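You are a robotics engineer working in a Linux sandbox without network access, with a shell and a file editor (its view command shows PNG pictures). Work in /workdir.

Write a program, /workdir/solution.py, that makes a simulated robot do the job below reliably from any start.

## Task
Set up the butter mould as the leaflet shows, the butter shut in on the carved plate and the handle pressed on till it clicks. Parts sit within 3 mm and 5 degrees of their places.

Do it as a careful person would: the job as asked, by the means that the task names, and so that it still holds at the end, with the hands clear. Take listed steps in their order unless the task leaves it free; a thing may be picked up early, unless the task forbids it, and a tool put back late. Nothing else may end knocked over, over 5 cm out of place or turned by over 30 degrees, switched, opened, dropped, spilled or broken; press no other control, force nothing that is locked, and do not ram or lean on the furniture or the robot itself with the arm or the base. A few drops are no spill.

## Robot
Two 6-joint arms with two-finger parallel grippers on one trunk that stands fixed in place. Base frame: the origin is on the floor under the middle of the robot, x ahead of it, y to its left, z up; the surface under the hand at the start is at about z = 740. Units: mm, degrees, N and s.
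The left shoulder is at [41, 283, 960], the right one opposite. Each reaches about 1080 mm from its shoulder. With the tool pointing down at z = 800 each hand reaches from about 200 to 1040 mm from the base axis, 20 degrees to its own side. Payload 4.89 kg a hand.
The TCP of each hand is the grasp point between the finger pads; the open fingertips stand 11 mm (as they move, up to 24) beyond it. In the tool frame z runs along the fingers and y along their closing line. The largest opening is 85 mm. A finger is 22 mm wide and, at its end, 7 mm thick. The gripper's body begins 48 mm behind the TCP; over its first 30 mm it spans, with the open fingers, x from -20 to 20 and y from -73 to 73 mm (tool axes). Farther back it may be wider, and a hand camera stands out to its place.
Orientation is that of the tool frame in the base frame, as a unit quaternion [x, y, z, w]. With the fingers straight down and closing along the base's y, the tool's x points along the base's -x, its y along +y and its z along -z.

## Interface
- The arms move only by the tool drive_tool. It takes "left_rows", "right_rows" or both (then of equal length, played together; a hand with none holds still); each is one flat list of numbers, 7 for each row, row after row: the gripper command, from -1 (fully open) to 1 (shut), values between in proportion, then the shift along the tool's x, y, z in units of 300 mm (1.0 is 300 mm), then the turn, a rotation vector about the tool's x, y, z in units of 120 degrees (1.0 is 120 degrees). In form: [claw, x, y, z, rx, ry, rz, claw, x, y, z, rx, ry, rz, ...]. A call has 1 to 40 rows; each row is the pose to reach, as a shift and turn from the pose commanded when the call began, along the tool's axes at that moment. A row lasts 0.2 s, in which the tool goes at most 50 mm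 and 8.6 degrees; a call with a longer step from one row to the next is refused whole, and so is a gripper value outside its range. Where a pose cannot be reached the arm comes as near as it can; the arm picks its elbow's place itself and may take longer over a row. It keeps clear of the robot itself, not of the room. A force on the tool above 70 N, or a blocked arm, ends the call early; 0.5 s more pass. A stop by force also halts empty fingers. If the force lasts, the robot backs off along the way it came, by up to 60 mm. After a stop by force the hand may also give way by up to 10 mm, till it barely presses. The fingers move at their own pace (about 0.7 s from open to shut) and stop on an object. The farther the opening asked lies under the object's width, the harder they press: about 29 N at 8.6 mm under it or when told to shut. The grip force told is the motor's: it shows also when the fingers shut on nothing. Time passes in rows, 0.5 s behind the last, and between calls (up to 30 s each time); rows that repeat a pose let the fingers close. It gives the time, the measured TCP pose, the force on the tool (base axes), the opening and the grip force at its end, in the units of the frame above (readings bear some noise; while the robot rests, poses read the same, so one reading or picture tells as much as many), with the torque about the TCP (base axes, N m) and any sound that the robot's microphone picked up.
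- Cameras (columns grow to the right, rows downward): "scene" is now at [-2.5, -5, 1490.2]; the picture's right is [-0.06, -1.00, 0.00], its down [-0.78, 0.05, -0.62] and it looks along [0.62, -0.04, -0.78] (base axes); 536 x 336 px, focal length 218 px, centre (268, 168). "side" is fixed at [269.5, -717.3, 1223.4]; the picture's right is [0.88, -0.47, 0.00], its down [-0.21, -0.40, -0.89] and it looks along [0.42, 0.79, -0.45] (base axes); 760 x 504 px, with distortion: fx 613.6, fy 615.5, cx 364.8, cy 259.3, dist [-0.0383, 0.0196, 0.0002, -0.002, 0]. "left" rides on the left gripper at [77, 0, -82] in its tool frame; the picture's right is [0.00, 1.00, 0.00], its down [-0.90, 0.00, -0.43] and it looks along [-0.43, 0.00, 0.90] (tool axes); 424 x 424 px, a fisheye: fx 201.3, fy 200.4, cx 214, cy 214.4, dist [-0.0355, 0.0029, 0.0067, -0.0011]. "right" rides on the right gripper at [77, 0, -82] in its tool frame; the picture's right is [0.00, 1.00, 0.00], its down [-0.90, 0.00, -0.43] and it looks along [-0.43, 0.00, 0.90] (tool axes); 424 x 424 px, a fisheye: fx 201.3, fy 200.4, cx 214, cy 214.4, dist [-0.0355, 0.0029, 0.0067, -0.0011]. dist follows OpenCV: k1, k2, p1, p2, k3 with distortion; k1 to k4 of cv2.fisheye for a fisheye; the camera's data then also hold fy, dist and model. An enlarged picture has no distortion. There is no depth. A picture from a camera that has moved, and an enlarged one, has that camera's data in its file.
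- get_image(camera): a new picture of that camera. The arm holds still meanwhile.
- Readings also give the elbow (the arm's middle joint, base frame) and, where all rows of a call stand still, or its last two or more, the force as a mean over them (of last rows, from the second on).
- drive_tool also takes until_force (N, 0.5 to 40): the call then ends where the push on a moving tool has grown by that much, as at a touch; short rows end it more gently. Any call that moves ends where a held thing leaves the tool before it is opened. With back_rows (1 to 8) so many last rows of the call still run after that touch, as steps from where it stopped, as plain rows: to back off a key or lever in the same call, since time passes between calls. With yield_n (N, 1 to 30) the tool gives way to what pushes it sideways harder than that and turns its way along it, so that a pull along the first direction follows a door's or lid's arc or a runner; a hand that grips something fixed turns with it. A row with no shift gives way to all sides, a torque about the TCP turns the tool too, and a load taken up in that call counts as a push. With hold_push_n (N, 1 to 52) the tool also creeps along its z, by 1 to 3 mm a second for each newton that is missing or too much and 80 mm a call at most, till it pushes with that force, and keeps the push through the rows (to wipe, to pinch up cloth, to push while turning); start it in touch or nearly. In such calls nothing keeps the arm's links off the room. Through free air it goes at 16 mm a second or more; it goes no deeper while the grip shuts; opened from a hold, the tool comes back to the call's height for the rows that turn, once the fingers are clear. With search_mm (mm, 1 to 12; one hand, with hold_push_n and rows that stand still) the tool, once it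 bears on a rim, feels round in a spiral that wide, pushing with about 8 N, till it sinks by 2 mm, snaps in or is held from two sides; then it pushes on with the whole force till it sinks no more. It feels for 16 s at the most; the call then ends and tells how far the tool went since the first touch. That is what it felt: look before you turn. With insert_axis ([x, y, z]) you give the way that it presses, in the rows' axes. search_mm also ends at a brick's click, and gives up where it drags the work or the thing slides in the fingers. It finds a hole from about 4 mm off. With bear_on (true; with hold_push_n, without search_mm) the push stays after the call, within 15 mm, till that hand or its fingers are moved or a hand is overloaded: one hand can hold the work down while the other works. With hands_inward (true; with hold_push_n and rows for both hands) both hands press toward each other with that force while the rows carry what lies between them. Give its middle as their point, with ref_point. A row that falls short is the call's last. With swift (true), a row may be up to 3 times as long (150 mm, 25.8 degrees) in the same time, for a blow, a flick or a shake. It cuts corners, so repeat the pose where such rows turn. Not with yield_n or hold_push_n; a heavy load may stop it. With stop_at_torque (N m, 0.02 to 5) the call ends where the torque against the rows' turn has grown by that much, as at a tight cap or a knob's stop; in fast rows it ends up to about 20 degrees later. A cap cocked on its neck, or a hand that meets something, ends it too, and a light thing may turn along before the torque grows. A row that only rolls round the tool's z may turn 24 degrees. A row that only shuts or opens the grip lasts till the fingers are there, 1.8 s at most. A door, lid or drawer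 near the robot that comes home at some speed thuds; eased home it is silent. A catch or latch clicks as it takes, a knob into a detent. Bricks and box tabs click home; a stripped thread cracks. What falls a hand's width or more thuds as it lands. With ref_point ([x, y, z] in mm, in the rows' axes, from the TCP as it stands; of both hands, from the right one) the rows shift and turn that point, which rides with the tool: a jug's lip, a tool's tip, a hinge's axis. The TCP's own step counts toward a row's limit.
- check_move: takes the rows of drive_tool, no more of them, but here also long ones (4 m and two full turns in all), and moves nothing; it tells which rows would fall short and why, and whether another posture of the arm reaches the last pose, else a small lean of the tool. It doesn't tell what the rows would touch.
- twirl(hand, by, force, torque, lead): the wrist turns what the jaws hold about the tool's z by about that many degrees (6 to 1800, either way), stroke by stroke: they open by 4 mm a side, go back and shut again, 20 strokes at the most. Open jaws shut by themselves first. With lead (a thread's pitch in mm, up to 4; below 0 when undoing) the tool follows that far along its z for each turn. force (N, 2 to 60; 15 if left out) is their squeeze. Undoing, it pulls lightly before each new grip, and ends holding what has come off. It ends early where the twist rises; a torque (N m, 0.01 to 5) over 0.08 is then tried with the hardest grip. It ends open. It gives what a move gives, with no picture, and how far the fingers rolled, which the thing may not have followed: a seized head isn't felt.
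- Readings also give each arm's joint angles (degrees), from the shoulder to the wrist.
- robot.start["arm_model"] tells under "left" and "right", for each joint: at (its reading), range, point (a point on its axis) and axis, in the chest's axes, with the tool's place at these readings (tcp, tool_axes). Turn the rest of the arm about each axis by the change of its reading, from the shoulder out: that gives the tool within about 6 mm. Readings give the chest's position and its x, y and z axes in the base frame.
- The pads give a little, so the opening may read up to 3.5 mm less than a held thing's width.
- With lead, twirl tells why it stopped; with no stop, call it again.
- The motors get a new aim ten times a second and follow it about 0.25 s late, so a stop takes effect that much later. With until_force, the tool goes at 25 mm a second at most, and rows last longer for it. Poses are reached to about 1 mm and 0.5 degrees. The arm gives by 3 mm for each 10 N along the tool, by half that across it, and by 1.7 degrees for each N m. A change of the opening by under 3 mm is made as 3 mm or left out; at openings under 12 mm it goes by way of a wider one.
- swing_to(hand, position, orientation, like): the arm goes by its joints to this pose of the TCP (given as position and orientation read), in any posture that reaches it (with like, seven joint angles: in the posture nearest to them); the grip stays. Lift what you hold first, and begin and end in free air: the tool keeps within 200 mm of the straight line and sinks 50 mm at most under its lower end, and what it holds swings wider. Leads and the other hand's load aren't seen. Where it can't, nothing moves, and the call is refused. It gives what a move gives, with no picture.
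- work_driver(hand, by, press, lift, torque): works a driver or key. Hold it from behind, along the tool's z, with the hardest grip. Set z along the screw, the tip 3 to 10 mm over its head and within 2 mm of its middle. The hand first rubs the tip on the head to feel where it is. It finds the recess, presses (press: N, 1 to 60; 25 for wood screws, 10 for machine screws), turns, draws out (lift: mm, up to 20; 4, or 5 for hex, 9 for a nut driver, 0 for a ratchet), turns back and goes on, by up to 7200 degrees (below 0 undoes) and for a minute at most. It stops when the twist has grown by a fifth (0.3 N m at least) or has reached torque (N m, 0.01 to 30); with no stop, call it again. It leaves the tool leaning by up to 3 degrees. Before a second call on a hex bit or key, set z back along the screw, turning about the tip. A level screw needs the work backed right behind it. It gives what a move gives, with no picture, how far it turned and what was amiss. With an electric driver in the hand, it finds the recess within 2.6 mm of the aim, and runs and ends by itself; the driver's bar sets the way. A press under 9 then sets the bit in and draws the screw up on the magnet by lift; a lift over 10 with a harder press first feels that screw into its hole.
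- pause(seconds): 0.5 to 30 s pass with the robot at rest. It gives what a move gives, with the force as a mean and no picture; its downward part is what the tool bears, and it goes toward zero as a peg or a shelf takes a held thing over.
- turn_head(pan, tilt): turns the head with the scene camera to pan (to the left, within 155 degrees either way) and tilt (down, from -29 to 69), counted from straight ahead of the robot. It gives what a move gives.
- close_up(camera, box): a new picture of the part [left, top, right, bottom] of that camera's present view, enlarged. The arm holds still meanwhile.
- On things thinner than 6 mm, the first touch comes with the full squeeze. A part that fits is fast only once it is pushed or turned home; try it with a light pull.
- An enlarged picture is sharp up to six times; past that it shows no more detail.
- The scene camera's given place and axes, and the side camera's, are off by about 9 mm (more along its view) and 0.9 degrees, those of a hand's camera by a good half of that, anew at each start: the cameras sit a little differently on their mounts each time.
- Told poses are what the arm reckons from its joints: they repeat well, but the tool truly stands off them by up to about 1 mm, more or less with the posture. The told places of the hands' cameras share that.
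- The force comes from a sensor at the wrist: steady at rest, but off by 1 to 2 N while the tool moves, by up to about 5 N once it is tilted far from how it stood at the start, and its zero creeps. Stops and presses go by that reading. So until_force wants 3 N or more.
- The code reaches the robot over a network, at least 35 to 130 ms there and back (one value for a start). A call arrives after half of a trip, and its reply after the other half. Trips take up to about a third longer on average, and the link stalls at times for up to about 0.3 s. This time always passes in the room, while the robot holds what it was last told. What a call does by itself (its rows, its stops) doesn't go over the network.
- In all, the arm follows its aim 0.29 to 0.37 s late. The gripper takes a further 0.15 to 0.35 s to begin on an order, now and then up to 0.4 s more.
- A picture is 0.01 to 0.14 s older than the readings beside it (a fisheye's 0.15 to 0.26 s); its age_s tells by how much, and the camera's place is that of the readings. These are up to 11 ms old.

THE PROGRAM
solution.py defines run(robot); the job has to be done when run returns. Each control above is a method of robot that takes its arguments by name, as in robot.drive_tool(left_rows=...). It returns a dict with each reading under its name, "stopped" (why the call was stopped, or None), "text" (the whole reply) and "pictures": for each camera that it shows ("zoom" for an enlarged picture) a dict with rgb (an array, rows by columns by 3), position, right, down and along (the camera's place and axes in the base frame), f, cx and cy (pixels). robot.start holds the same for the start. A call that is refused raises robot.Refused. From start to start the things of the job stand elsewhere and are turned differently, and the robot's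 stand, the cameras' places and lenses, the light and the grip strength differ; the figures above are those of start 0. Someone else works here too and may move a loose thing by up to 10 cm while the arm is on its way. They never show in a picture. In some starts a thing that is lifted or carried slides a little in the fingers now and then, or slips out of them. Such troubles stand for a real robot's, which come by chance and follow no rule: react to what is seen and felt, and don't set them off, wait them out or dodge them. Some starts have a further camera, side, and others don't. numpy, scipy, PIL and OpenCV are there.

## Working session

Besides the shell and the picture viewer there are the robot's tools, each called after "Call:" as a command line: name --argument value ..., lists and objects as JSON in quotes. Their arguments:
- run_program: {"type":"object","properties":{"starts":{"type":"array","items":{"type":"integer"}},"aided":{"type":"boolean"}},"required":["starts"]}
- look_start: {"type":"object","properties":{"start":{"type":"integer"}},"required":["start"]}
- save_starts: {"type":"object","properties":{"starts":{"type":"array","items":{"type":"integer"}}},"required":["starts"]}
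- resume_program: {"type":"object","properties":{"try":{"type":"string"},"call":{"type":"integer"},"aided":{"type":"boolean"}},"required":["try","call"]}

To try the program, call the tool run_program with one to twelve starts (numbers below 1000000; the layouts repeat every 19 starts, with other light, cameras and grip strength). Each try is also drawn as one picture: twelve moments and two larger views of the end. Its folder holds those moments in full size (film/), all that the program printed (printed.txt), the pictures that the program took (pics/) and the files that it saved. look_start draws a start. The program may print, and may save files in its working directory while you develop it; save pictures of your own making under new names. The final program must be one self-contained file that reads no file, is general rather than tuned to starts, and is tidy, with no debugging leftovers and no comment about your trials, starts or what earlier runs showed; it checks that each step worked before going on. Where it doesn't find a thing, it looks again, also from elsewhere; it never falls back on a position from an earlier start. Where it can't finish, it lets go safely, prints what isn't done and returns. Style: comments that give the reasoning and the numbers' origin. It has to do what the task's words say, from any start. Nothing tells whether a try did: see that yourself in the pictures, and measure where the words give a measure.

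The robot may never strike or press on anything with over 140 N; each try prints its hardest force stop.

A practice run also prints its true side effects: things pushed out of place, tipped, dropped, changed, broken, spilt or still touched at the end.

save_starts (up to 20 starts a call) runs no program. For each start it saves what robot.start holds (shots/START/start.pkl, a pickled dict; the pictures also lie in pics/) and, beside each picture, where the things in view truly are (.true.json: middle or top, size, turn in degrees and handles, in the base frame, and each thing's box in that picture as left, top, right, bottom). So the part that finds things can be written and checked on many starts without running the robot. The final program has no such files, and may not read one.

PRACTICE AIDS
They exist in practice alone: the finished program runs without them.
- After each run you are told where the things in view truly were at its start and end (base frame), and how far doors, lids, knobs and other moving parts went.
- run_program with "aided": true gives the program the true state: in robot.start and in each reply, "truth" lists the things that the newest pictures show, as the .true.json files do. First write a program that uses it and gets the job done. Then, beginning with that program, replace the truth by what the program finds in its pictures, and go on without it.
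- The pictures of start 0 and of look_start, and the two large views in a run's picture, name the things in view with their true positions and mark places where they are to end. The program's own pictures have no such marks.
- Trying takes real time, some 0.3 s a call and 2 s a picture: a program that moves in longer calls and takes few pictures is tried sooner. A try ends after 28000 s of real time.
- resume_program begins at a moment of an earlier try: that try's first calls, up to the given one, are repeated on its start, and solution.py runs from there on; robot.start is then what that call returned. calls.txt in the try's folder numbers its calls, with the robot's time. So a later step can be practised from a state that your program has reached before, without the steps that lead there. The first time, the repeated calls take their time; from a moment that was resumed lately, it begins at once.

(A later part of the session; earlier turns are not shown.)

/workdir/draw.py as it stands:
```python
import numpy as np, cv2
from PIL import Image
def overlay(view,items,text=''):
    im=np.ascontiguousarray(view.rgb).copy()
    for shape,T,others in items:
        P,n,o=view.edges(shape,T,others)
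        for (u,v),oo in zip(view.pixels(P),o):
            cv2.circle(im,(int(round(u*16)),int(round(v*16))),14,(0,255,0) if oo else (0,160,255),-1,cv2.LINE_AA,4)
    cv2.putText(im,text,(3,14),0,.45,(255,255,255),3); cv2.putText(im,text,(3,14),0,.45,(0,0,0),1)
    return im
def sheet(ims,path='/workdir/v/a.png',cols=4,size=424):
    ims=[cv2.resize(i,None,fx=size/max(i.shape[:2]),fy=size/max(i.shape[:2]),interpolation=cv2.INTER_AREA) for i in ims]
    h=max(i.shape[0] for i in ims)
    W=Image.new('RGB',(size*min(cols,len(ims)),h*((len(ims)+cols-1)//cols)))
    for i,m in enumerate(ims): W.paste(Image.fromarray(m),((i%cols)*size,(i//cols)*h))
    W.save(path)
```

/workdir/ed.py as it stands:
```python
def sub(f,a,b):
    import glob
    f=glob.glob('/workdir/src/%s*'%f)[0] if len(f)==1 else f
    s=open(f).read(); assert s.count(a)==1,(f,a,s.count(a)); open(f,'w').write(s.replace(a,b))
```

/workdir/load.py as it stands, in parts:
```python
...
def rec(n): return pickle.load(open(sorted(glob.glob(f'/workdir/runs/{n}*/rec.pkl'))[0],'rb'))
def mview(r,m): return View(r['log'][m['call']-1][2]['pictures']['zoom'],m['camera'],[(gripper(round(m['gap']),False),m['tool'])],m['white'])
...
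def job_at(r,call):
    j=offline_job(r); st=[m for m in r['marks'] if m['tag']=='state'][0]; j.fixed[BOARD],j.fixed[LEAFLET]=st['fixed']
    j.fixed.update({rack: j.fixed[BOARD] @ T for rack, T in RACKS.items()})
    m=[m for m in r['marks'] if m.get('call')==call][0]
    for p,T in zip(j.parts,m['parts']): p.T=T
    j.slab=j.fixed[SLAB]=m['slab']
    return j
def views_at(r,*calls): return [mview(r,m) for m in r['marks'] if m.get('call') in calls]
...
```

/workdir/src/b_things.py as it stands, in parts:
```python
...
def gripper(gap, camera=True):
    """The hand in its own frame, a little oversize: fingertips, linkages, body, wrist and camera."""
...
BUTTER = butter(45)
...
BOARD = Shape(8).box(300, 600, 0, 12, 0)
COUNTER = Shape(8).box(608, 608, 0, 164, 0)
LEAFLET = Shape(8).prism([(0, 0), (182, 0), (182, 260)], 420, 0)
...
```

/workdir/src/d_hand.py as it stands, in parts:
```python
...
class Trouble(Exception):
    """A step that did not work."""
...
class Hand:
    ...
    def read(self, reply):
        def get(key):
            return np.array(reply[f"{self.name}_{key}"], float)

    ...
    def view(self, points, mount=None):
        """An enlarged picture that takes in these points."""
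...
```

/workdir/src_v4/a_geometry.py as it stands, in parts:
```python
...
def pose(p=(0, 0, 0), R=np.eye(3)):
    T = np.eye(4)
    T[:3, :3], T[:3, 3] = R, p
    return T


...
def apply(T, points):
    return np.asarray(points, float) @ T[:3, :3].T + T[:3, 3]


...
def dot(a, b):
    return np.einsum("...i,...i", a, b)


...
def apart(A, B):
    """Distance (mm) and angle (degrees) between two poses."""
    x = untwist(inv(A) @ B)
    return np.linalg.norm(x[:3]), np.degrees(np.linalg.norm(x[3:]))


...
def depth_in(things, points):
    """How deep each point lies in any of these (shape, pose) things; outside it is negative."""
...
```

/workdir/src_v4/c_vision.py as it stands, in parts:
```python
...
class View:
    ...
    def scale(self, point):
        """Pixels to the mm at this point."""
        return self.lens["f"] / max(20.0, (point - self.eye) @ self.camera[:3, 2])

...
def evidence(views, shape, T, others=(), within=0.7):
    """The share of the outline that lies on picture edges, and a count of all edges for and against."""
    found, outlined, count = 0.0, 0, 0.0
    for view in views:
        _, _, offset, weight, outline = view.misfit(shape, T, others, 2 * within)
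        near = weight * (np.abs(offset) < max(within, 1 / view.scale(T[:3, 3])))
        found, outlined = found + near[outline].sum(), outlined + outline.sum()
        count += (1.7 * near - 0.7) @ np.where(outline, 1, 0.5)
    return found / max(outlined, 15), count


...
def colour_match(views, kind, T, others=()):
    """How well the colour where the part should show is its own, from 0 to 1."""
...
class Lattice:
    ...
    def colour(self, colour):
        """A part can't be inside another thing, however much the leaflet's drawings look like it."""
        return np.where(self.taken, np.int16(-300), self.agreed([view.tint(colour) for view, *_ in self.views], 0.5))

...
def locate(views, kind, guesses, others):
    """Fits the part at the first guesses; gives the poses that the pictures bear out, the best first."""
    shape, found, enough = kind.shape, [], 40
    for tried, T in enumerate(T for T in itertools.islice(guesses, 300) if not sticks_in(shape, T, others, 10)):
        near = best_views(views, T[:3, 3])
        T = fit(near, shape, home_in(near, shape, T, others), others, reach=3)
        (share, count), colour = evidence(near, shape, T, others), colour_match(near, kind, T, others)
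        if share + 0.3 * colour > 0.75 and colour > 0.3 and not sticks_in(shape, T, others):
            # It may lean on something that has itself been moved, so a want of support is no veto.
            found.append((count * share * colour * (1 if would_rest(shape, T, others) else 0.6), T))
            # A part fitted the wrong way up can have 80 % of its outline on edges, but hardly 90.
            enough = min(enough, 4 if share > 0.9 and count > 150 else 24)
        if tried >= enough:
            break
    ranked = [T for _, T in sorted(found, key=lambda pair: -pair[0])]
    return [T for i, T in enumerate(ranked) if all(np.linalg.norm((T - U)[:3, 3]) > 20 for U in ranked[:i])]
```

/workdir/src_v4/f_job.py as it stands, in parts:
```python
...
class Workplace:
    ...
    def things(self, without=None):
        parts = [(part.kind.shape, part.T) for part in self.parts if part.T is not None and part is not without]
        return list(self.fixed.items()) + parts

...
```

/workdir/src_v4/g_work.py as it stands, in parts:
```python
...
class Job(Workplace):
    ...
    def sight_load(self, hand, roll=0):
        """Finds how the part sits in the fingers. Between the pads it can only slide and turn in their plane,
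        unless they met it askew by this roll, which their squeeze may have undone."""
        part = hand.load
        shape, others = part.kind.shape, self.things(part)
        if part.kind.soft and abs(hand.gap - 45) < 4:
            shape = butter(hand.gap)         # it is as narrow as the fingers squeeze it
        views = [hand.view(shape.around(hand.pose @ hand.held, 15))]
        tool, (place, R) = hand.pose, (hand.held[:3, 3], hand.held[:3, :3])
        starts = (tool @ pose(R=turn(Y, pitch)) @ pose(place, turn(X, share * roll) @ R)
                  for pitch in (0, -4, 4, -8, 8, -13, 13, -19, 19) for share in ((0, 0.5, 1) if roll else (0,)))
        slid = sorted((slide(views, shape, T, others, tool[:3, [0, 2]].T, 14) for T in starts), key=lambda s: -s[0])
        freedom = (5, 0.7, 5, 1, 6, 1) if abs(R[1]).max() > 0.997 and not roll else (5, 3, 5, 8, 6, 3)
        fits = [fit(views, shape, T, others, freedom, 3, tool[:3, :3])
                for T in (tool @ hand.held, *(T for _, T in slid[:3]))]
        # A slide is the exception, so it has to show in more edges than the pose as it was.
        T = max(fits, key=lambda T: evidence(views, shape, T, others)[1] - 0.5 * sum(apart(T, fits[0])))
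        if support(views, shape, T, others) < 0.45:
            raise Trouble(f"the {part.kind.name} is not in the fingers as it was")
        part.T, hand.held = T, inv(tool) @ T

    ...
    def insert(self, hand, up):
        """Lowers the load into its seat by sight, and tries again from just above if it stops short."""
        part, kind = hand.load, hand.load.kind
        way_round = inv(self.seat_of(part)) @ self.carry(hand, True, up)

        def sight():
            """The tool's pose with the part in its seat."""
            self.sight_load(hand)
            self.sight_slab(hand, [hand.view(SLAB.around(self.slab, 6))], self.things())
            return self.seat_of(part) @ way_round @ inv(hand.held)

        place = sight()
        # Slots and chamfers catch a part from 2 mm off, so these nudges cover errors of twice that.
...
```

```bash
cd /workdir && cat t15.py t16.py t17.py | head -120; ls -la /tmp/*.pkl
```

```text
# cache candidates for locate tuning
exec(open('t14.py').read().split("if __name__")[0])
import os
out={}
for s,i,r,j,p,ms,last,tr in cases([int(a) for a in sys.argv[1:]]):
    vs=[mview(r,m) for m in ms[2:]]; o=j.things(p)
    t0=time.process_time(); G=list(itertools.islice(candidates(vs,p.kind,o,np.r_[last[:2,3],j.slab[2,3]+TABLE_Z],150,9),100))
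    pickle.dump(G,open(f'/tmp/cand_{s}_{i}.pkl','wb')); print(s,i,time.process_time()-t0,flush=True)
# locate on cached candidates
exec(open('t14.py').read().split("if __name__")[0])
sel=[a for a in sys.argv[1:] if a!='-v']; V='-v' in sys.argv; ims=[]
for s,i,r,j,p,ms,last,tr in cases(sorted({int(a.split(':')[0]) for a in sel}) or (3,7,10,12,15)):
    if sel and f'{s}:{i}' not in sel and str(s) not in sel: continue
    vs=[mview(r,m) for m in ms[2:]]; o=j.things(p); sh=p.kind.shape
    tr=[t for t in tr if not any(q.T is not None and np.linalg.norm(q.T[:3,3]-t['centre'])<4 for q in j.parts)]
    G=pickle.load(open(f'/tmp/cand_{s}_{i}.pkl','rb'))
    near_truth=lambda T:any(np.linalg.norm(T[:3,3]-t['centre'])<12 and abs(angle(T[:3,2],Z)-t['tilt'])<16 for t in tr)
    r0=next((k for k,T in enumerate(G) if near_truth(T)),None)
    L=[T for T in G if not sticks_in(sh,T,o,10)]
    rank=next((k for k,T in enumerate(L) if near_truth(T)),None)
    t1=time.process_time(); F=locate(vs,p.kind,iter(G),o); t2=time.process_time()
    ok=[match(T,tr) is not None for T in F]
    print(s,i,p.kind.name,'rank',r0,rank,'ok',''.join('x+'[k] for k in ok),'%.0f s'%(t2-t1),fmt(F[0]) if F else None,'' if ok and ok[0] else [(t['centre'],t['yaw'],t['tilt']) for t in tr],flush=True)
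    if V:
        for T0 in L[:8]:
            near=best_views(vs,T0[:3,3]); T=fit(near,sh,home_in(near,sh,T0,o),o,reach=3)
            print('   ',fmt(T0),'->',fmt(T),len(near),'sup %.2f ev %.0f col %.2f'%(*evidence(near,sh,T,o),colour_match(near,p.kind,T,o)),sticks_in(sh,T,o),would_rest(sh,T,o),match(T,tr) is not None)
    if not(ok and ok[0]): ims+=[overlay(v,[(sh,F[0] if F else G[0],o)],f'{s}:{i}') for v in vs]
if ims: sheet(ims[:24],cols=6,size=330)
# take_stock offline on recorded surveys
exec(open('load.py').read())
for n in sys.argv[1:]:
    r=rec(n); s=int(n.split('start')[1]); j=offline_job(r)
    vs=[mview(r,m) for m in r['marks'] if m['tag'].endswith('take_stock') and 'call' in m]
    j.survey=lambda b:vs; t=time.process_time(); j.take_stock(); tr=truth(s)
    print(n,len(vs),'%.0f s'%(time.process_time()-t),[(p.kind.name,None if p.T is None else (round(float(np.linalg.norm(p.T[:3,3]-tr[NAMES[p.kind.name]]['centre'])),1),round(angle(p.T[:3,2],Z)-tr[NAMES[p.kind.name]]['tilt']))) for p in j.parts if p.kind not in(LONG_SIDE,SHORT_END)],flush=True)
import resource; print('peak MB',resource.getrusage(0).ru_maxrss//1024)
-rw-r--r-- 1 agent agent     16122 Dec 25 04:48 /tmp/cand_10_0.pkl
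-rw-r--r-- 1 agent agent     16122 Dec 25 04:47 /tmp/cand_10_1.pkl
-rw-r--r-- 1 agent agent     16122 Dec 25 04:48 /tmp/cand_10_2.pkl
-rw-r--r-- 1 agent agent     16122 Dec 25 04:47 /tmp/cand_10_3.pkl
-rw-r--r-- 1 agent agent     16122 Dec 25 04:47 /tmp/cand_10_4.pkl
-rw-r--r-- 1 agent agent     16122 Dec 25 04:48 /tmp/cand_10_6.pkl
-rw-r--r-- 1 agent agent     16122 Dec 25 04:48 /tmp/cand_12_0.pkl
-rw-r--r-- 1 agent agent     16122 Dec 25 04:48 /tmp/cand_12_1.pkl
-rw-r--r-- 1 agent agent     16122 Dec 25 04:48 /tmp/cand_12_2.pkl
-rw-r--r-- 1 agent agent     16122 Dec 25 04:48 /tmp/cand_12_3.pkl
-rw-r--r-- 1 agent agent     16122 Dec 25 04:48 /tmp/cand_12_4.pkl
-rw-r--r-- 1 agent agent     16122 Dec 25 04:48 /tmp/cand_12_6.pkl
-rw-r--r-- 1 agent agent     16122 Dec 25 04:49 /tmp/cand_15_0.pkl
-rw-r--r-- 1 agent agent     16122 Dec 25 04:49 /tmp/cand_15_1.pkl
-rw-r--r-- 1 agent agent     16122 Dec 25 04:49 /tmp/cand_15_2.pkl
-rw-r--r-- 1 agent agent     16122 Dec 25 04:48 /tmp/cand_15_3.pkl
-rw-r--r-- 1 agent agent     16122 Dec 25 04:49 /tmp/cand_15_4.pkl
-rw-r--r-- 1 agent agent     16122 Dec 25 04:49 /tmp/cand_15_6.pkl
-rw-r--r-- 1 agent agent     16122 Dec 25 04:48 /tmp/cand_3_0.pkl
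-rw-r--r-- 1 agent agent     16122 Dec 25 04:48 /tmp/cand_3_1.pkl
-rw-r--r-- 1 agent agent     16122 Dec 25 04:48 /tmp/cand_3_2.pkl
-rw-r--r-- 1 agent agent     16122 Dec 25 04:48 /tmp/cand_3_3.pkl
-rw-r--r-- 1 agent agent     16122 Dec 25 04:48 /tmp/cand_3_4.pkl
-rw-r--r-- 1 agent agent     16122 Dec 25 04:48 /tmp/cand_3_6.pkl
-rw-r--r-- 1 agent agent     16122 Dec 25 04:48 /tmp/cand_7_0.pkl
-rw-r--r-- 1 agent agent     16122 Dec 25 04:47 /tmp/cand_7_1.pkl
-rw-r--r-- 1 agent agent     16122 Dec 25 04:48 /tmp/cand_7_2.pkl
-rw-r--r-- 1 agent agent     16122 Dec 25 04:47 /tmp/cand_7_3.pkl
-rw-r--r-- 1 agent agent     16122 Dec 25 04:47 /tmp/cand_7_4.pkl
-rw-r--r-- 1 agent agent     16122 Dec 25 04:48 /tmp/cand_7_6.pkl
-rw-r--r-- 1 agent agent  23013944 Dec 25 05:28 /tmp/fits.pkl
-rw-r--r-- 1 agent agent 217803848 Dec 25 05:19 /tmp/loads.pkl
```

```bash
cd /workdir && python3 - <<'EOF'
from ed import sub
sub('c','''        near = weight * (np.abs(offset) < max(within, 1 / view.scale(T[:3, 3])))
        found, outlined = found + near[outline].sum(), outlined + outline.sum()
        count += (1.7 * near - 0.7) @ np.where(outline, 1, 0.5)
''','''        miss = np.abs(offset) / max(within, 1 / view.scale(T[:3, 3]))
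        found, outlined = found + weight[outline & (miss < 1)].sum(), outlined + outline.sum()
        count += (1.7 * weight * np.exp(-miss ** 2) - 0.7) @ np.where(outline, 1, 0.5)
''')
sub('c','count > 150','count > 120')
sub('g','''                for T in (tool @ hand.held, *(T for _, T in slid[:3]))]
        # A slide is the exception, so it has to show in more edges than the pose as it was.
        T = max(fits, key=lambda T: evidence(views, shape, T, others)[1] - 0.5 * sum(apart(T, fits[0])))
''','''                for T in (tool @ hand.held, *(T for _, T in slid[:5]))]
        # A slide is the exception, a turn all the more, so they have to show in edges and colour.
        T = max(fits, key=lambda T: evidence(views, shape, T, others)[1] + 60 * colour_match(views, kind, T, others)
                - np.dot((0.3, 1), apart(T, tool @ hand.held)))
''')
sub('g','''        part = hand.load
        shape, others = part.kind.shape, self.things(part)
        if part.kind.soft and''','''        part, kind = hand.load, hand.load.kind
        shape, others = kind.shape, self.things(part)
        if kind.soft and''')
sub('g','''raise Trouble(f"the {part.kind.name} is not in the fingers as it was")''','''raise Trouble(f"the {kind.name} is not in the fingers as it was")''')
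EOF
export OMP_NUM_THREADS=1 OPENBLAS_NUM_THREADS=1; (python3 t16.py > /tmp/t16.txt 2>&1 &  python3 t17.py 029_start22 029_start23 029_start24 029_start28 029_start32 029_start33 027_start1 027_start6 027_start27 027_start37 > /tmp/t17.txt 2>&1; wait); cat /tmp/t16.txt /tmp/t17.txt
```

```text
3 3 short end rank 0 0 ok + 2 s [939.9 -64.7 780.0 179.7 -0.2 138.4] 
3 1 long side rank 0 0 ok ++ 10 s [737.8 148.9 785.2 10.5 -0.1 -90.2] 
3 4 short end rank 0 0 ok + 2 s [919.1 165.3 791.9 -0.3 0.1 89.9] 
3 2 long side rank 0 0 ok + 2 s [792.6 48.0 782.2 -88.8 -2.7 -93.3] 
3 0 carved plate rank 0 0 ok + 2 s [760.6 -298.5 761.4 0.0 0.5 145.9] 
3 6 presser rank 0 0 ok + 2 s [938.2 -270.8 771.2 0.6 0.3 -60.0] 
7 3 short end rank 11 10 ok + 2 s [719.6 149.7 780.6 -0.6 -0.2 90.0] 
7 1 long side rank 3 3 ok +x 2 s [654.5 149.9 785.5 -0.2 0.1 -90.2] 
7 4 short end rank 0 0 ok ++ 2 s [800.8 -27.1 780.1 179.7 0.1 90.8] 
7 2 long side rank 0 0 ok +x 2 s [601.0 67.7 808.1 -0.1 -8.3 -89.7] 
7 0 carved plate rank 0 0 ok + 2 s [690.7 -37.2 786.7 -0.2 -0.0 94.8] 
7 6 presser rank 0 0 ok + 3 s [580.8 -254.5 771.4 -2.1 0.3 60.6] 
10 3 short end rank 0 0 ok + 1 s [625.5 119.9 806.3 0.1 0.1 137.0] 
10 1 long side rank 0 0 ok +x 9 s [688.2 131.4 764.5 87.6 -4.8 109.1] 
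10 4 short end rank 0 0 ok ++ 9 s [611.0 90.7 783.4 -91.6 -0.1 147.7] 
10 2 long side rank 25 22 ok + 2 s [544.9 248.3 785.6 0.6 0.0 89.9] 
10 0 carved plate rank 1 1 ok + 1 s [564.7 -74.8 768.9 10.7 -12.1 46.8] 
10 6 presser rank 0 0 ok + 1 s [429.8 -45.6 759.0 0.3 0.2 67.6] 
12 3 short end rank 0 0 ok + 2 s [778.9 249.5 781.9 24.4 0.1 90.0] 
12 1 long side rank 1 1 ok + 2 s [705.2 248.2 785.6 0.5 0.0 89.6] 
12 4 short end rank 0 0 ok ++ 3 s [737.9 210.4 768.8 -89.7 -0.1 89.6] 
12 2 long side rank 0 0 ok + 2 s [647.7 171.7 804.2 -0.9 -15.4 -87.0] 
12 0 carved plate rank 2 2 ok + 4 s [639.7 -130.4 761.4 -0.3 -0.3 70.8] 
12 6 presser rank 0 0 ok + 2 s [835.6 -151.9 771.2 -0.2 -0.7 145.2] 
15 3 short end rank 0 0 ok + 1 s [622.7 11.4 806.1 -0.1 -0.0 139.4] 
15 1 long side rank 0 0 ok + 2 s [699.2 -12.3 775.3 123.2 0.1 89.1] 
15 4 short end rank 0 1 ok ++ 3 s [677.9 97.0 792.6 -0.0 0.3 -123.1] 
15 2 long side rank 3 3 ok +xx 8 s [535.7 149.4 788.1 -18.9 -0.1 89.9] 
15 0 carved plate rank 2 2 ok + 1 s [467.2 -209.1 751.8 -7.5 -1.1 80.3] 
15 6 presser rank 0 0 ok + 1 s [574.1 -174.7 771.3 0.0 0.4 1.6] 
029_start22 8 26 s [('carved plate', (0.6, 0)), ('butter', (0.3, 3)), ('presser', (0.8, 1)), ('handle', (1.0, 1))]
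029_start23 8 27 s [('carved plate', (0.7, 1)), ('butter', (1.5, 0)), ('presser', (0.4, 1)), ('handle', (2.6, 4))]
029_start24 8 22 s [('carved plate', (1.2, 1)), ('butter', (1.0, 0)), ('presser', (1.2, 1)), ('handle', (0.5, 1))]
029_start28 8 20 s [('carved plate', (1.5, 0)), ('butter', (0.9, 1)), ('presser', (0.3, 1)), ('handle', (0.8, 1))]
029_start32 8 23 s [('carved plate', (0.8, 2)), ('butter', (0.2, 1)), ('presser', (1.5, 1)), ('handle', (1.2, 3))]
029_start33 8 32 s [('carved plate', (1.5, 0)), ('butter', (0.9, 1)), ('presser', (1.5, 1)), ('handle', (4.8, 0))]
027_start1 8 22 s [('carved plate', (0.8, -1)), ('butter', (0.9, 0)), ('presser', (1.0, 1)), ('handle', (1.3, 4))]
027_start6 8 23 s [('carved plate', (0.4, 0)), ('butter', (0.2, 1)), ('presser', (1.7, 2)), ('handle', (0.5, 1))]
027_start27 8 30 s [('carved plate', (0.7, 1)), ('butter', (0.7, 1)), ('presser', (1.1, 2)), ('handle', (2.7, -1))]
027_start37 8 23 s [('carved plate', (0.8, 1)), ('butter', (2.1, 3)), ('presser', (0.9, 1)), ('handle', (0.6, -1))]
peak MB 343
```

```bash
cd /workdir && grep -n "butter" -A3 runs/029_start24/log.txt | cut -c1-200 | sed -n 5,50p; python3 calls.py 029_start24 214 232; cat calls.py
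```

```text
--
71:181   322 inspect butter True [948.4 -132.0 764.1 27.2 0.7 89.0] {'sup': 0.96, 'col': 0.99, 'rgb': '0.05 0.09 -0.51 -0.38 -0.06 0.16'} cpu 0
72-182   322 plan right seat=False up=[0. 0. 1.] roll=-32 w=45 open=85 lean=26 yaw=-106 held=[-27.0 -0.0 9.8 -144.2 -25.1 -17.0] cpu 20
73:184   349 pick_up TROUBLE the butter is no longer where it was {'sup': 0.18, 'col': 0.08, 'rgb': '0.18 0.24 -0.52 -0.25 -1.17 -0.52'}
74-186   352 recover  cpu 0
75:190   359 search butter[971.9 -162.6 791.3 76.2 1.9 93.9] cpu 5
76:190   359 inspect butter False None {'sup': 0.56, 'col': 0.9, 'rgb': '0.06 0.14 -0.53 -0.36 -0.26 0.08'} cpu 5
77:198   384 search butter[996.3 -174.9 756.2 -180.0 -0.9 -85.4] cpu 3
78:204   399 inspect butter True [996.3 -174.7 756.3 -177.6 -0.7 -85.9] {'sup': 0.93, 'col': 0.99, 'rgb': '0.05 0.08 -0.51 -0.38 -0.28 0.03'} cpu 0
79-205   399 plan right seat=False up=[ 0.  0. -1.] roll=-16 w=45 open=77 lean=18 yaw=-86 held=[0.0 -0.0 23.5 -16.0 0.0 180.0] cpu 6
80:209   415 pick_up TROUBLE the fingers met something on their way to the butter {'sup': 1.0, 'col': 0.98, 'rgb': '0.07 0.09 -0.55 -0.45 -0.16 0.04'}
81-211   417 recover  cpu 0
82:215   425 inspect butter True [996.0 -175.5 756.3 -179.3 0.2 -85.2] {'sup': 1.0, 'col': 0.97, 'rgb': '0.05 0.08 -0.54 -0.42 -0.22 -0.05'} cpu 0
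83-216   425 plan right seat=False up=[ 0.  0. -1.] roll=-16 w=45 open=79 lean=18 yaw=-84 held=[-9.0 -0.0 21.5 -16.1 -5.8 -178.3] cpu 6
84-226   449 sight_load held [-8.8 0.7 21.5 -16.6 -6.9 -178.5] [996.6 -174.6 786.4 179.9 1.3 -84.8] {'sup': 0.74} F -1.3 sq 8.8 cpu 0
85-226   449 pick_up gap 45.9 8.8 N cpu 0
--
88:235   470 inspect butter True [535.9 -132.1 756.9 -180.0 -0.1 0.7] {'sup': 1.0, 'col': 0.96, 'rgb': '0.06 0.08 -0.51 -0.40 0.04 0.17'} cpu 0
89-236   470 plan right seat=True up=[-0. -0. -1.] roll=0 w=45 open=69 lean=0 yaw=1 held=[-0.0 -0.0 23.7 0.0 0.0 -180.0] cpu 1
90-243   481 sight_load held [0.3 0.1 24.1 -0.1 0.7 -179.9] [535.7 -132.4 786.1 -180.0 -0.7 0.6] {'sup': 1.0} F -1.7 sq 2.3 cpu 0
91-243   481 pick_up gap 43.7 2.3 N cpu 0
--
100:260   507 inspect butter True seat[0.0 -1.2 -1.0 -177.8 -1.7 -0.1] {'sup': 0.99} cpu 0
101-264   514 inspect presser True [853.8 -34.7 771.5 -0.1 0.3 74.2] {'sup': 0.99, 'col': 0.81, 'rgb': '0.14 0.19 -0.36 -0.28 -0.11 0.07'} cpu 0
102-266   521 plan right seat=True up=[0. 0. 1.] roll=0 w=46 open=70 lean=0 yaw=74 held=[0.0 0.0 13.6 180.0 0.0 180.0] cpu 2
103-272   533 sight_load held [-0.8 0.1 14.5 -179.9 0.5 -179.9] [853.3 -34.8 799.9 -0.1 -0.0 73.9] {'sup': 1.0} F -0.6 sq 22.6 cpu 0
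214 drive_tool 424.6 right 16 {} [ 897.2 -241.2  962.4] [ 17.27 -24.84] 35 F [1.0, 1.3, 0.3] T [-0.19, 0.14, -0.04] 85.2 0.1 
215 close_up
216 check_move
217 drive_tool 437.4 right 28 {} [ 974.  -160.9  823.7] [ -4.32 -17.22] -85 F [0.4, 0.3, 0.2] T [-0.04, 0.06, -0.01] 79.0 0.0 
218 close_up
219 drive_tool 440.9 right 13 {'until_force': 8} [ 989.3 -164.4  776.5] [ -4.33 -16.73] -85 F [0.9, 1.2, 0.4] T [-0.17, 0.14, -0.05] 79.0 0.0 
220 drive_tool 442.1 right 1 {} [ 989.3 -164.4  776.3] [ -4.33 -16.73] -85 F [1.0, 1.4, 0.3] T [-0.2, 0.14, -0.06] 57.4 0.1 
221 drive_tool 443.2 right 1 {} [ 989.3 -164.4  776.3] [ -4.33 -16.73] -85 F [0.8, 1.1, 0.3] T [-0.15, 0.12, -0.04] 52.4 0.1 
222 drive_tool 444.7 right 1 {} [ 989.4 -164.4  776.5] [ -4.34 -16.74] -85 F [1.0, 1.2, 0.9] T [-0.16, 0.09, -0.05] 49.6 0.3 
223 drive_tool 446.1 right 1 {} [ 989.4 -164.3  776.7] [ -4.26 -16.82] -85 F [1.0, 0.9, 2.6] T [-0.15, 0.18, -0.04] 47.7 2.2 
224 drive_tool 447.2 right 1 {} [ 989.3 -164.3  777. ] [ -4.26 -16.82] -85 F [0.9, 0.9, 3.5] T [-0.14, 0.13, -0.05] 45.9 8.9 
225 drive_tool 449.1 right 6 {} [ 989.  -164.4  805.8] [ -4.26 -16.82] -85 F [0.4, 0.5, -1.3] T [-0.06, 0.05, -0.03] 45.9 8.8 
226 close_up
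227 drive_tool 458.0 right 37 {} [ 523.3 -137.   800.2] [16.37 -6.94] 1 F [-0.2, 0.3, -0.6] T [-0.07, -0.01, -0.01] 45.9 8.5 
228 close_up
229 drive_tool 460.8 right 9 {'until_force': 4} [ 523.7 -136.6  777.7] [16.38 -7.26] 1 F [0.5, 0.8, 0.7] T [-0.11, 0.06, 0.0] 45.9 8.6 
230 drive_tool 462.0 right 1 {} [ 523.4 -136.7  776.5] [16.34 -7.46] 0 F [0.4, 0.2, 0.1] T [-0.04, 0.04, 0.02] 60.5 0.0 
231 drive_tool 463.5 right 4 {} [ 516.5 -150.1  824.2] [16.34 -7.46] 0 F [0.6, 0.2, -0.3] T [-0.03, 0.07, 0.01] 60.5 0.1 
232 drive_tool 466.4 right 11 {} [ 529.4 -124.   887.9] [ -8.47 -12.4 ] -35 F [0.9, 1.1, 0.0] T [-0.16, 0.12, -0.06] 85.2 0.0 
# calls.py run first last
exec(open('load.py').read())
r=rec(sys.argv[1])
for i in range(int(sys.argv[2]),int(sys.argv[3])+1):
    name,kw,rep=r['log'][i-1]
    hs=[h for h in('left','right') if h+'_rows' in kw or kw.get('camera')==h] or ['left','right']
    if name in('drive_tool','pause'):
        for h in hs:
            T=pose(rep[h+'_position'],Rotation.from_quat(rep[h+'_orientation']).as_matrix()); l,y=lean_and_yaw(T[:3,:3])
            print(i,name,'%.1f'%rep['clock'],h,len(kw.get(h+'_rows',[]))//7,{k:v for k,v in kw.items() if 'rows' not in k},T[:3,3],np.degrees(l[:2]),round(y),'F',rep[h+'_force'],'T',rep[h+'_torque'],rep[h+'_finger_gap'],rep[h+'_finger_force'],rep['stopped'] or '')
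    else: print(i,name)
```

```bash
cd /workdir && python3 calls.py 029_start24 205 211; grep -n "\[2[01][0-9]\]" runs/029_start24/log.txt | cut -c1-250; python3 - <<'EOF'
exec(open('/workdir/load.py').read())
r=rec('029_start24'); j=job_at(r,208); p=j.parts[5]
v=views_at(r,208)[0]; v2=views_at(r,218)[0]; v3=views_at(r,226)[0]
rep=r['log'][208][2]; T=pose(rep['right_position'],Rotation.from_quat(rep['right_orientation']).as_matrix())
g=apply(T,gripper(77).points); print('lowest',g[g[:,2].argmin()], 'depth in butter',depth_in([(BUTTER,p.T)],g).max(), 'board',depth_in([(BOARD,j.fixed[BOARD])],g).max(),'leaflet',depth_in([(LEAFLET,j.fixed[LEAFLET])],g).max(), 'counter',depth_in([(COUNTER,j.fixed[COUNTER])],g).max())
sheet([overlay(v,[(BUTTER,p.T,[])]),v2.rgb,v3.rgb],cols=3)
EOF
```

```text
205 check_move
206 drive_tool 410.6 right 24 {} [ 972.4 -184.8 1002.8] [  2.8  -17.43] -72 F [1.2, 0.8, 0.0] T [-0.1, 0.16, -0.03] 77.2 0.1 
207 drive_tool 413.3 right 10 {} [ 973.5 -175.3  825.8] [  0.93 -18.77] -86 F [1.4, 1.2, 0.5] T [-0.17, 0.21, -0.05] 77.2 0.1 
208 close_up
209 drive_tool 414.7 right 13 {'until_force': 8} [ 976.  -175.2  821.2] [  0.7  -17.23] -85 F [0.4, 2.9, -0.7] T [-0.25, 0.03, -0.11] 77.2 0.0 stopped in row 4 (right hand): the force on the tool changed by as much as was asked; the commanded pose now lies on the row's line, as far along as the tool got
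210 drive_tool 416.0 right 1 {} [ 976.2 -175.6  821. ] [  0.38 -17.24] -85 F [1.1, 3.7, -0.7] T [-0.32, 0.09, -0.11] 85.2 0.0 
211 drive_tool 417.4 right 4 {} [ 961.4 -177.   868.9] [  0.7  -17.23] -85 F [0.6, 1.0, -0.1] T [-0.15, 0.08, -0.04] 85.2 0.1 
lowest [ 934.82 -167.78  794.53] depth in butter -28.712128200879008 board -42.76784171150909 leaflet -72.49503652441882 counter -4.959642377063403
```

View /workdir/v/a.png

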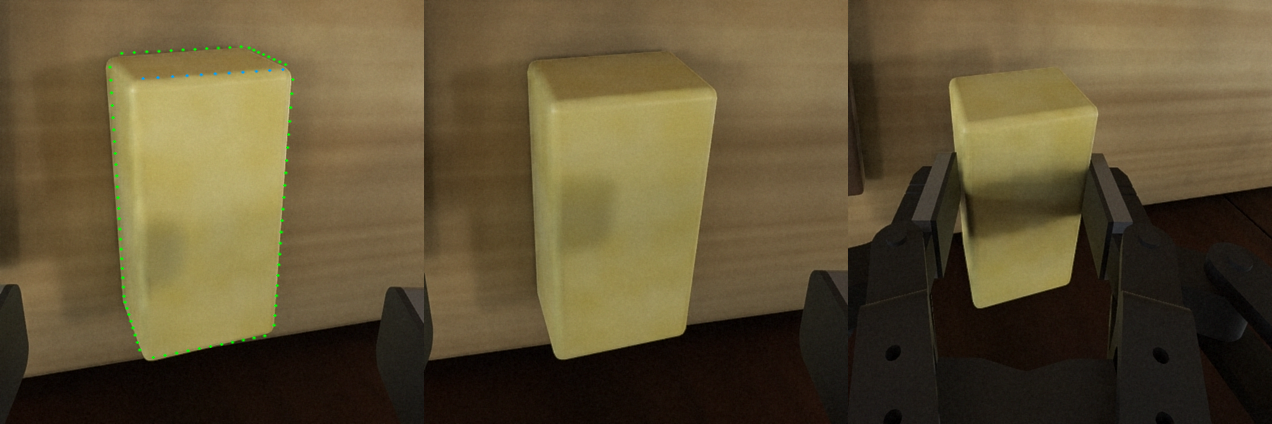

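```bash
cd /workdir && python3 - <<'EOF'
exec(open('/workdir/load.py').read())
r=rec('029_start24'); ims=[]
for m in r['marks']:
    if m.get('name')=='right' and (m['tag'].endswith('take_stock') or 191<m['call']<199):
        j=job_at(r,m['call']); v=mview(r,m)
        ims.append(overlay(v,[(COUNTER,j.fixed[COUNTER],[])],str(m['call'])))
sheet(ims,cols=4,size=480)
EOF
ls runs/029_start24/film
```

```text
00_0s.png
01_21s.png
02_48s.png
03_91s.png
04_117s.png
05_147s.png
06_186s.png
07_235s.png
08_300s.png
09_413s.png
10_515s.png
11_615s.png
```

View /workdir/v/a.png

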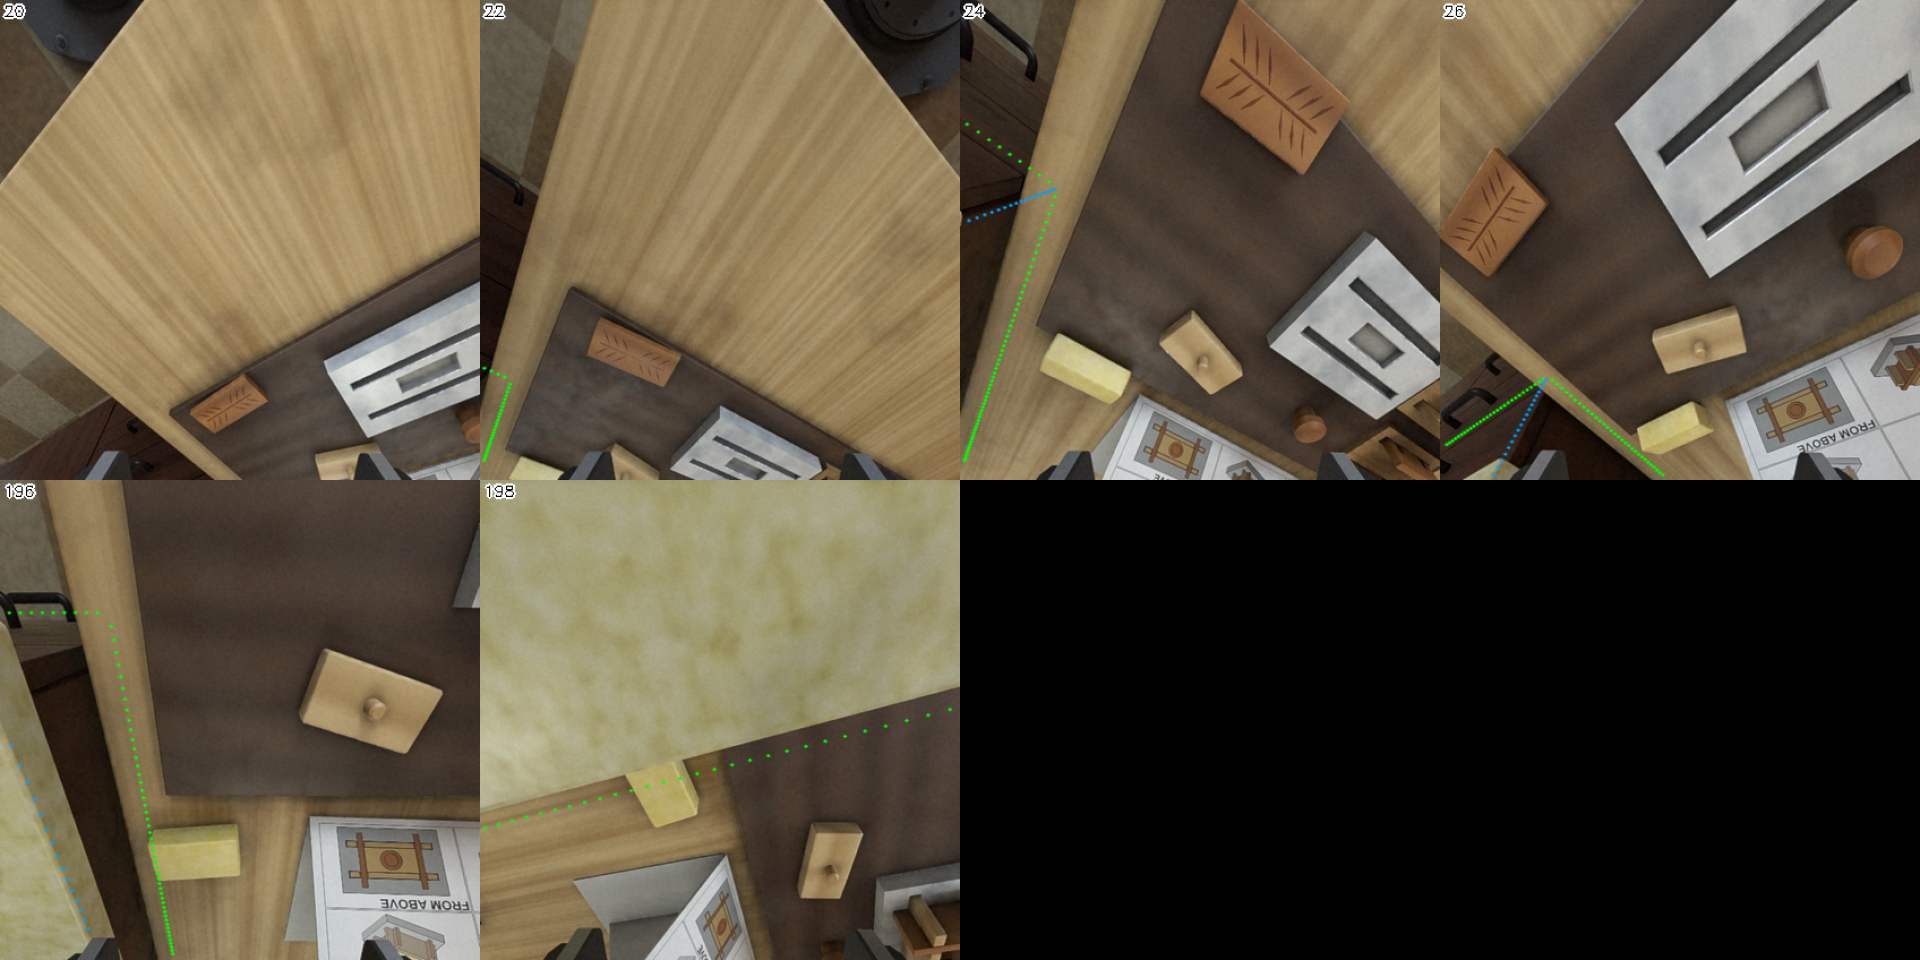

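```bash
cd /workdir && ls && wc -l src/*.py
```

```text
__pycache__
build.py
cal_left_cam.pkl
cal_left_tool.pkl
cal_right_cam.pkl
cal_right_tool.pkl
calls.py
chk.py
dev.py
devrun.py
draw.py
ed.py
exp1.py
exp2.py
exp3.py
exp4.py
exp5.py
exp6.py
exp7.py
harness.py
load.py
pics
runs
shots
solution.py
src
src_v1
src_v2
src_v3
src_v4
start0
t1.py
t10.py
t11.py
t12.py
t13.py
t14.py
t15.py
t16.py
t17.py
t18.py
t19.py
t2.py
t20.py
t21.py
t22.py
t23.py
t24.py
t25.py
t26.py
t27.py
t28.py
t29.py
t3.py
t30.py
t31.py
t32.py
t4.py
t5.py
t6.py
t7.py
t8.py
t9.py
v
vis0.py
  237 src/a_geometry.py
  118 src/b_things.py
  421 src/c_vision.py
  187 src/d_hand.py
  208 src/e_plan.py
  262 src/f_job.py
  252 src/g_work.py
 1685 total
```

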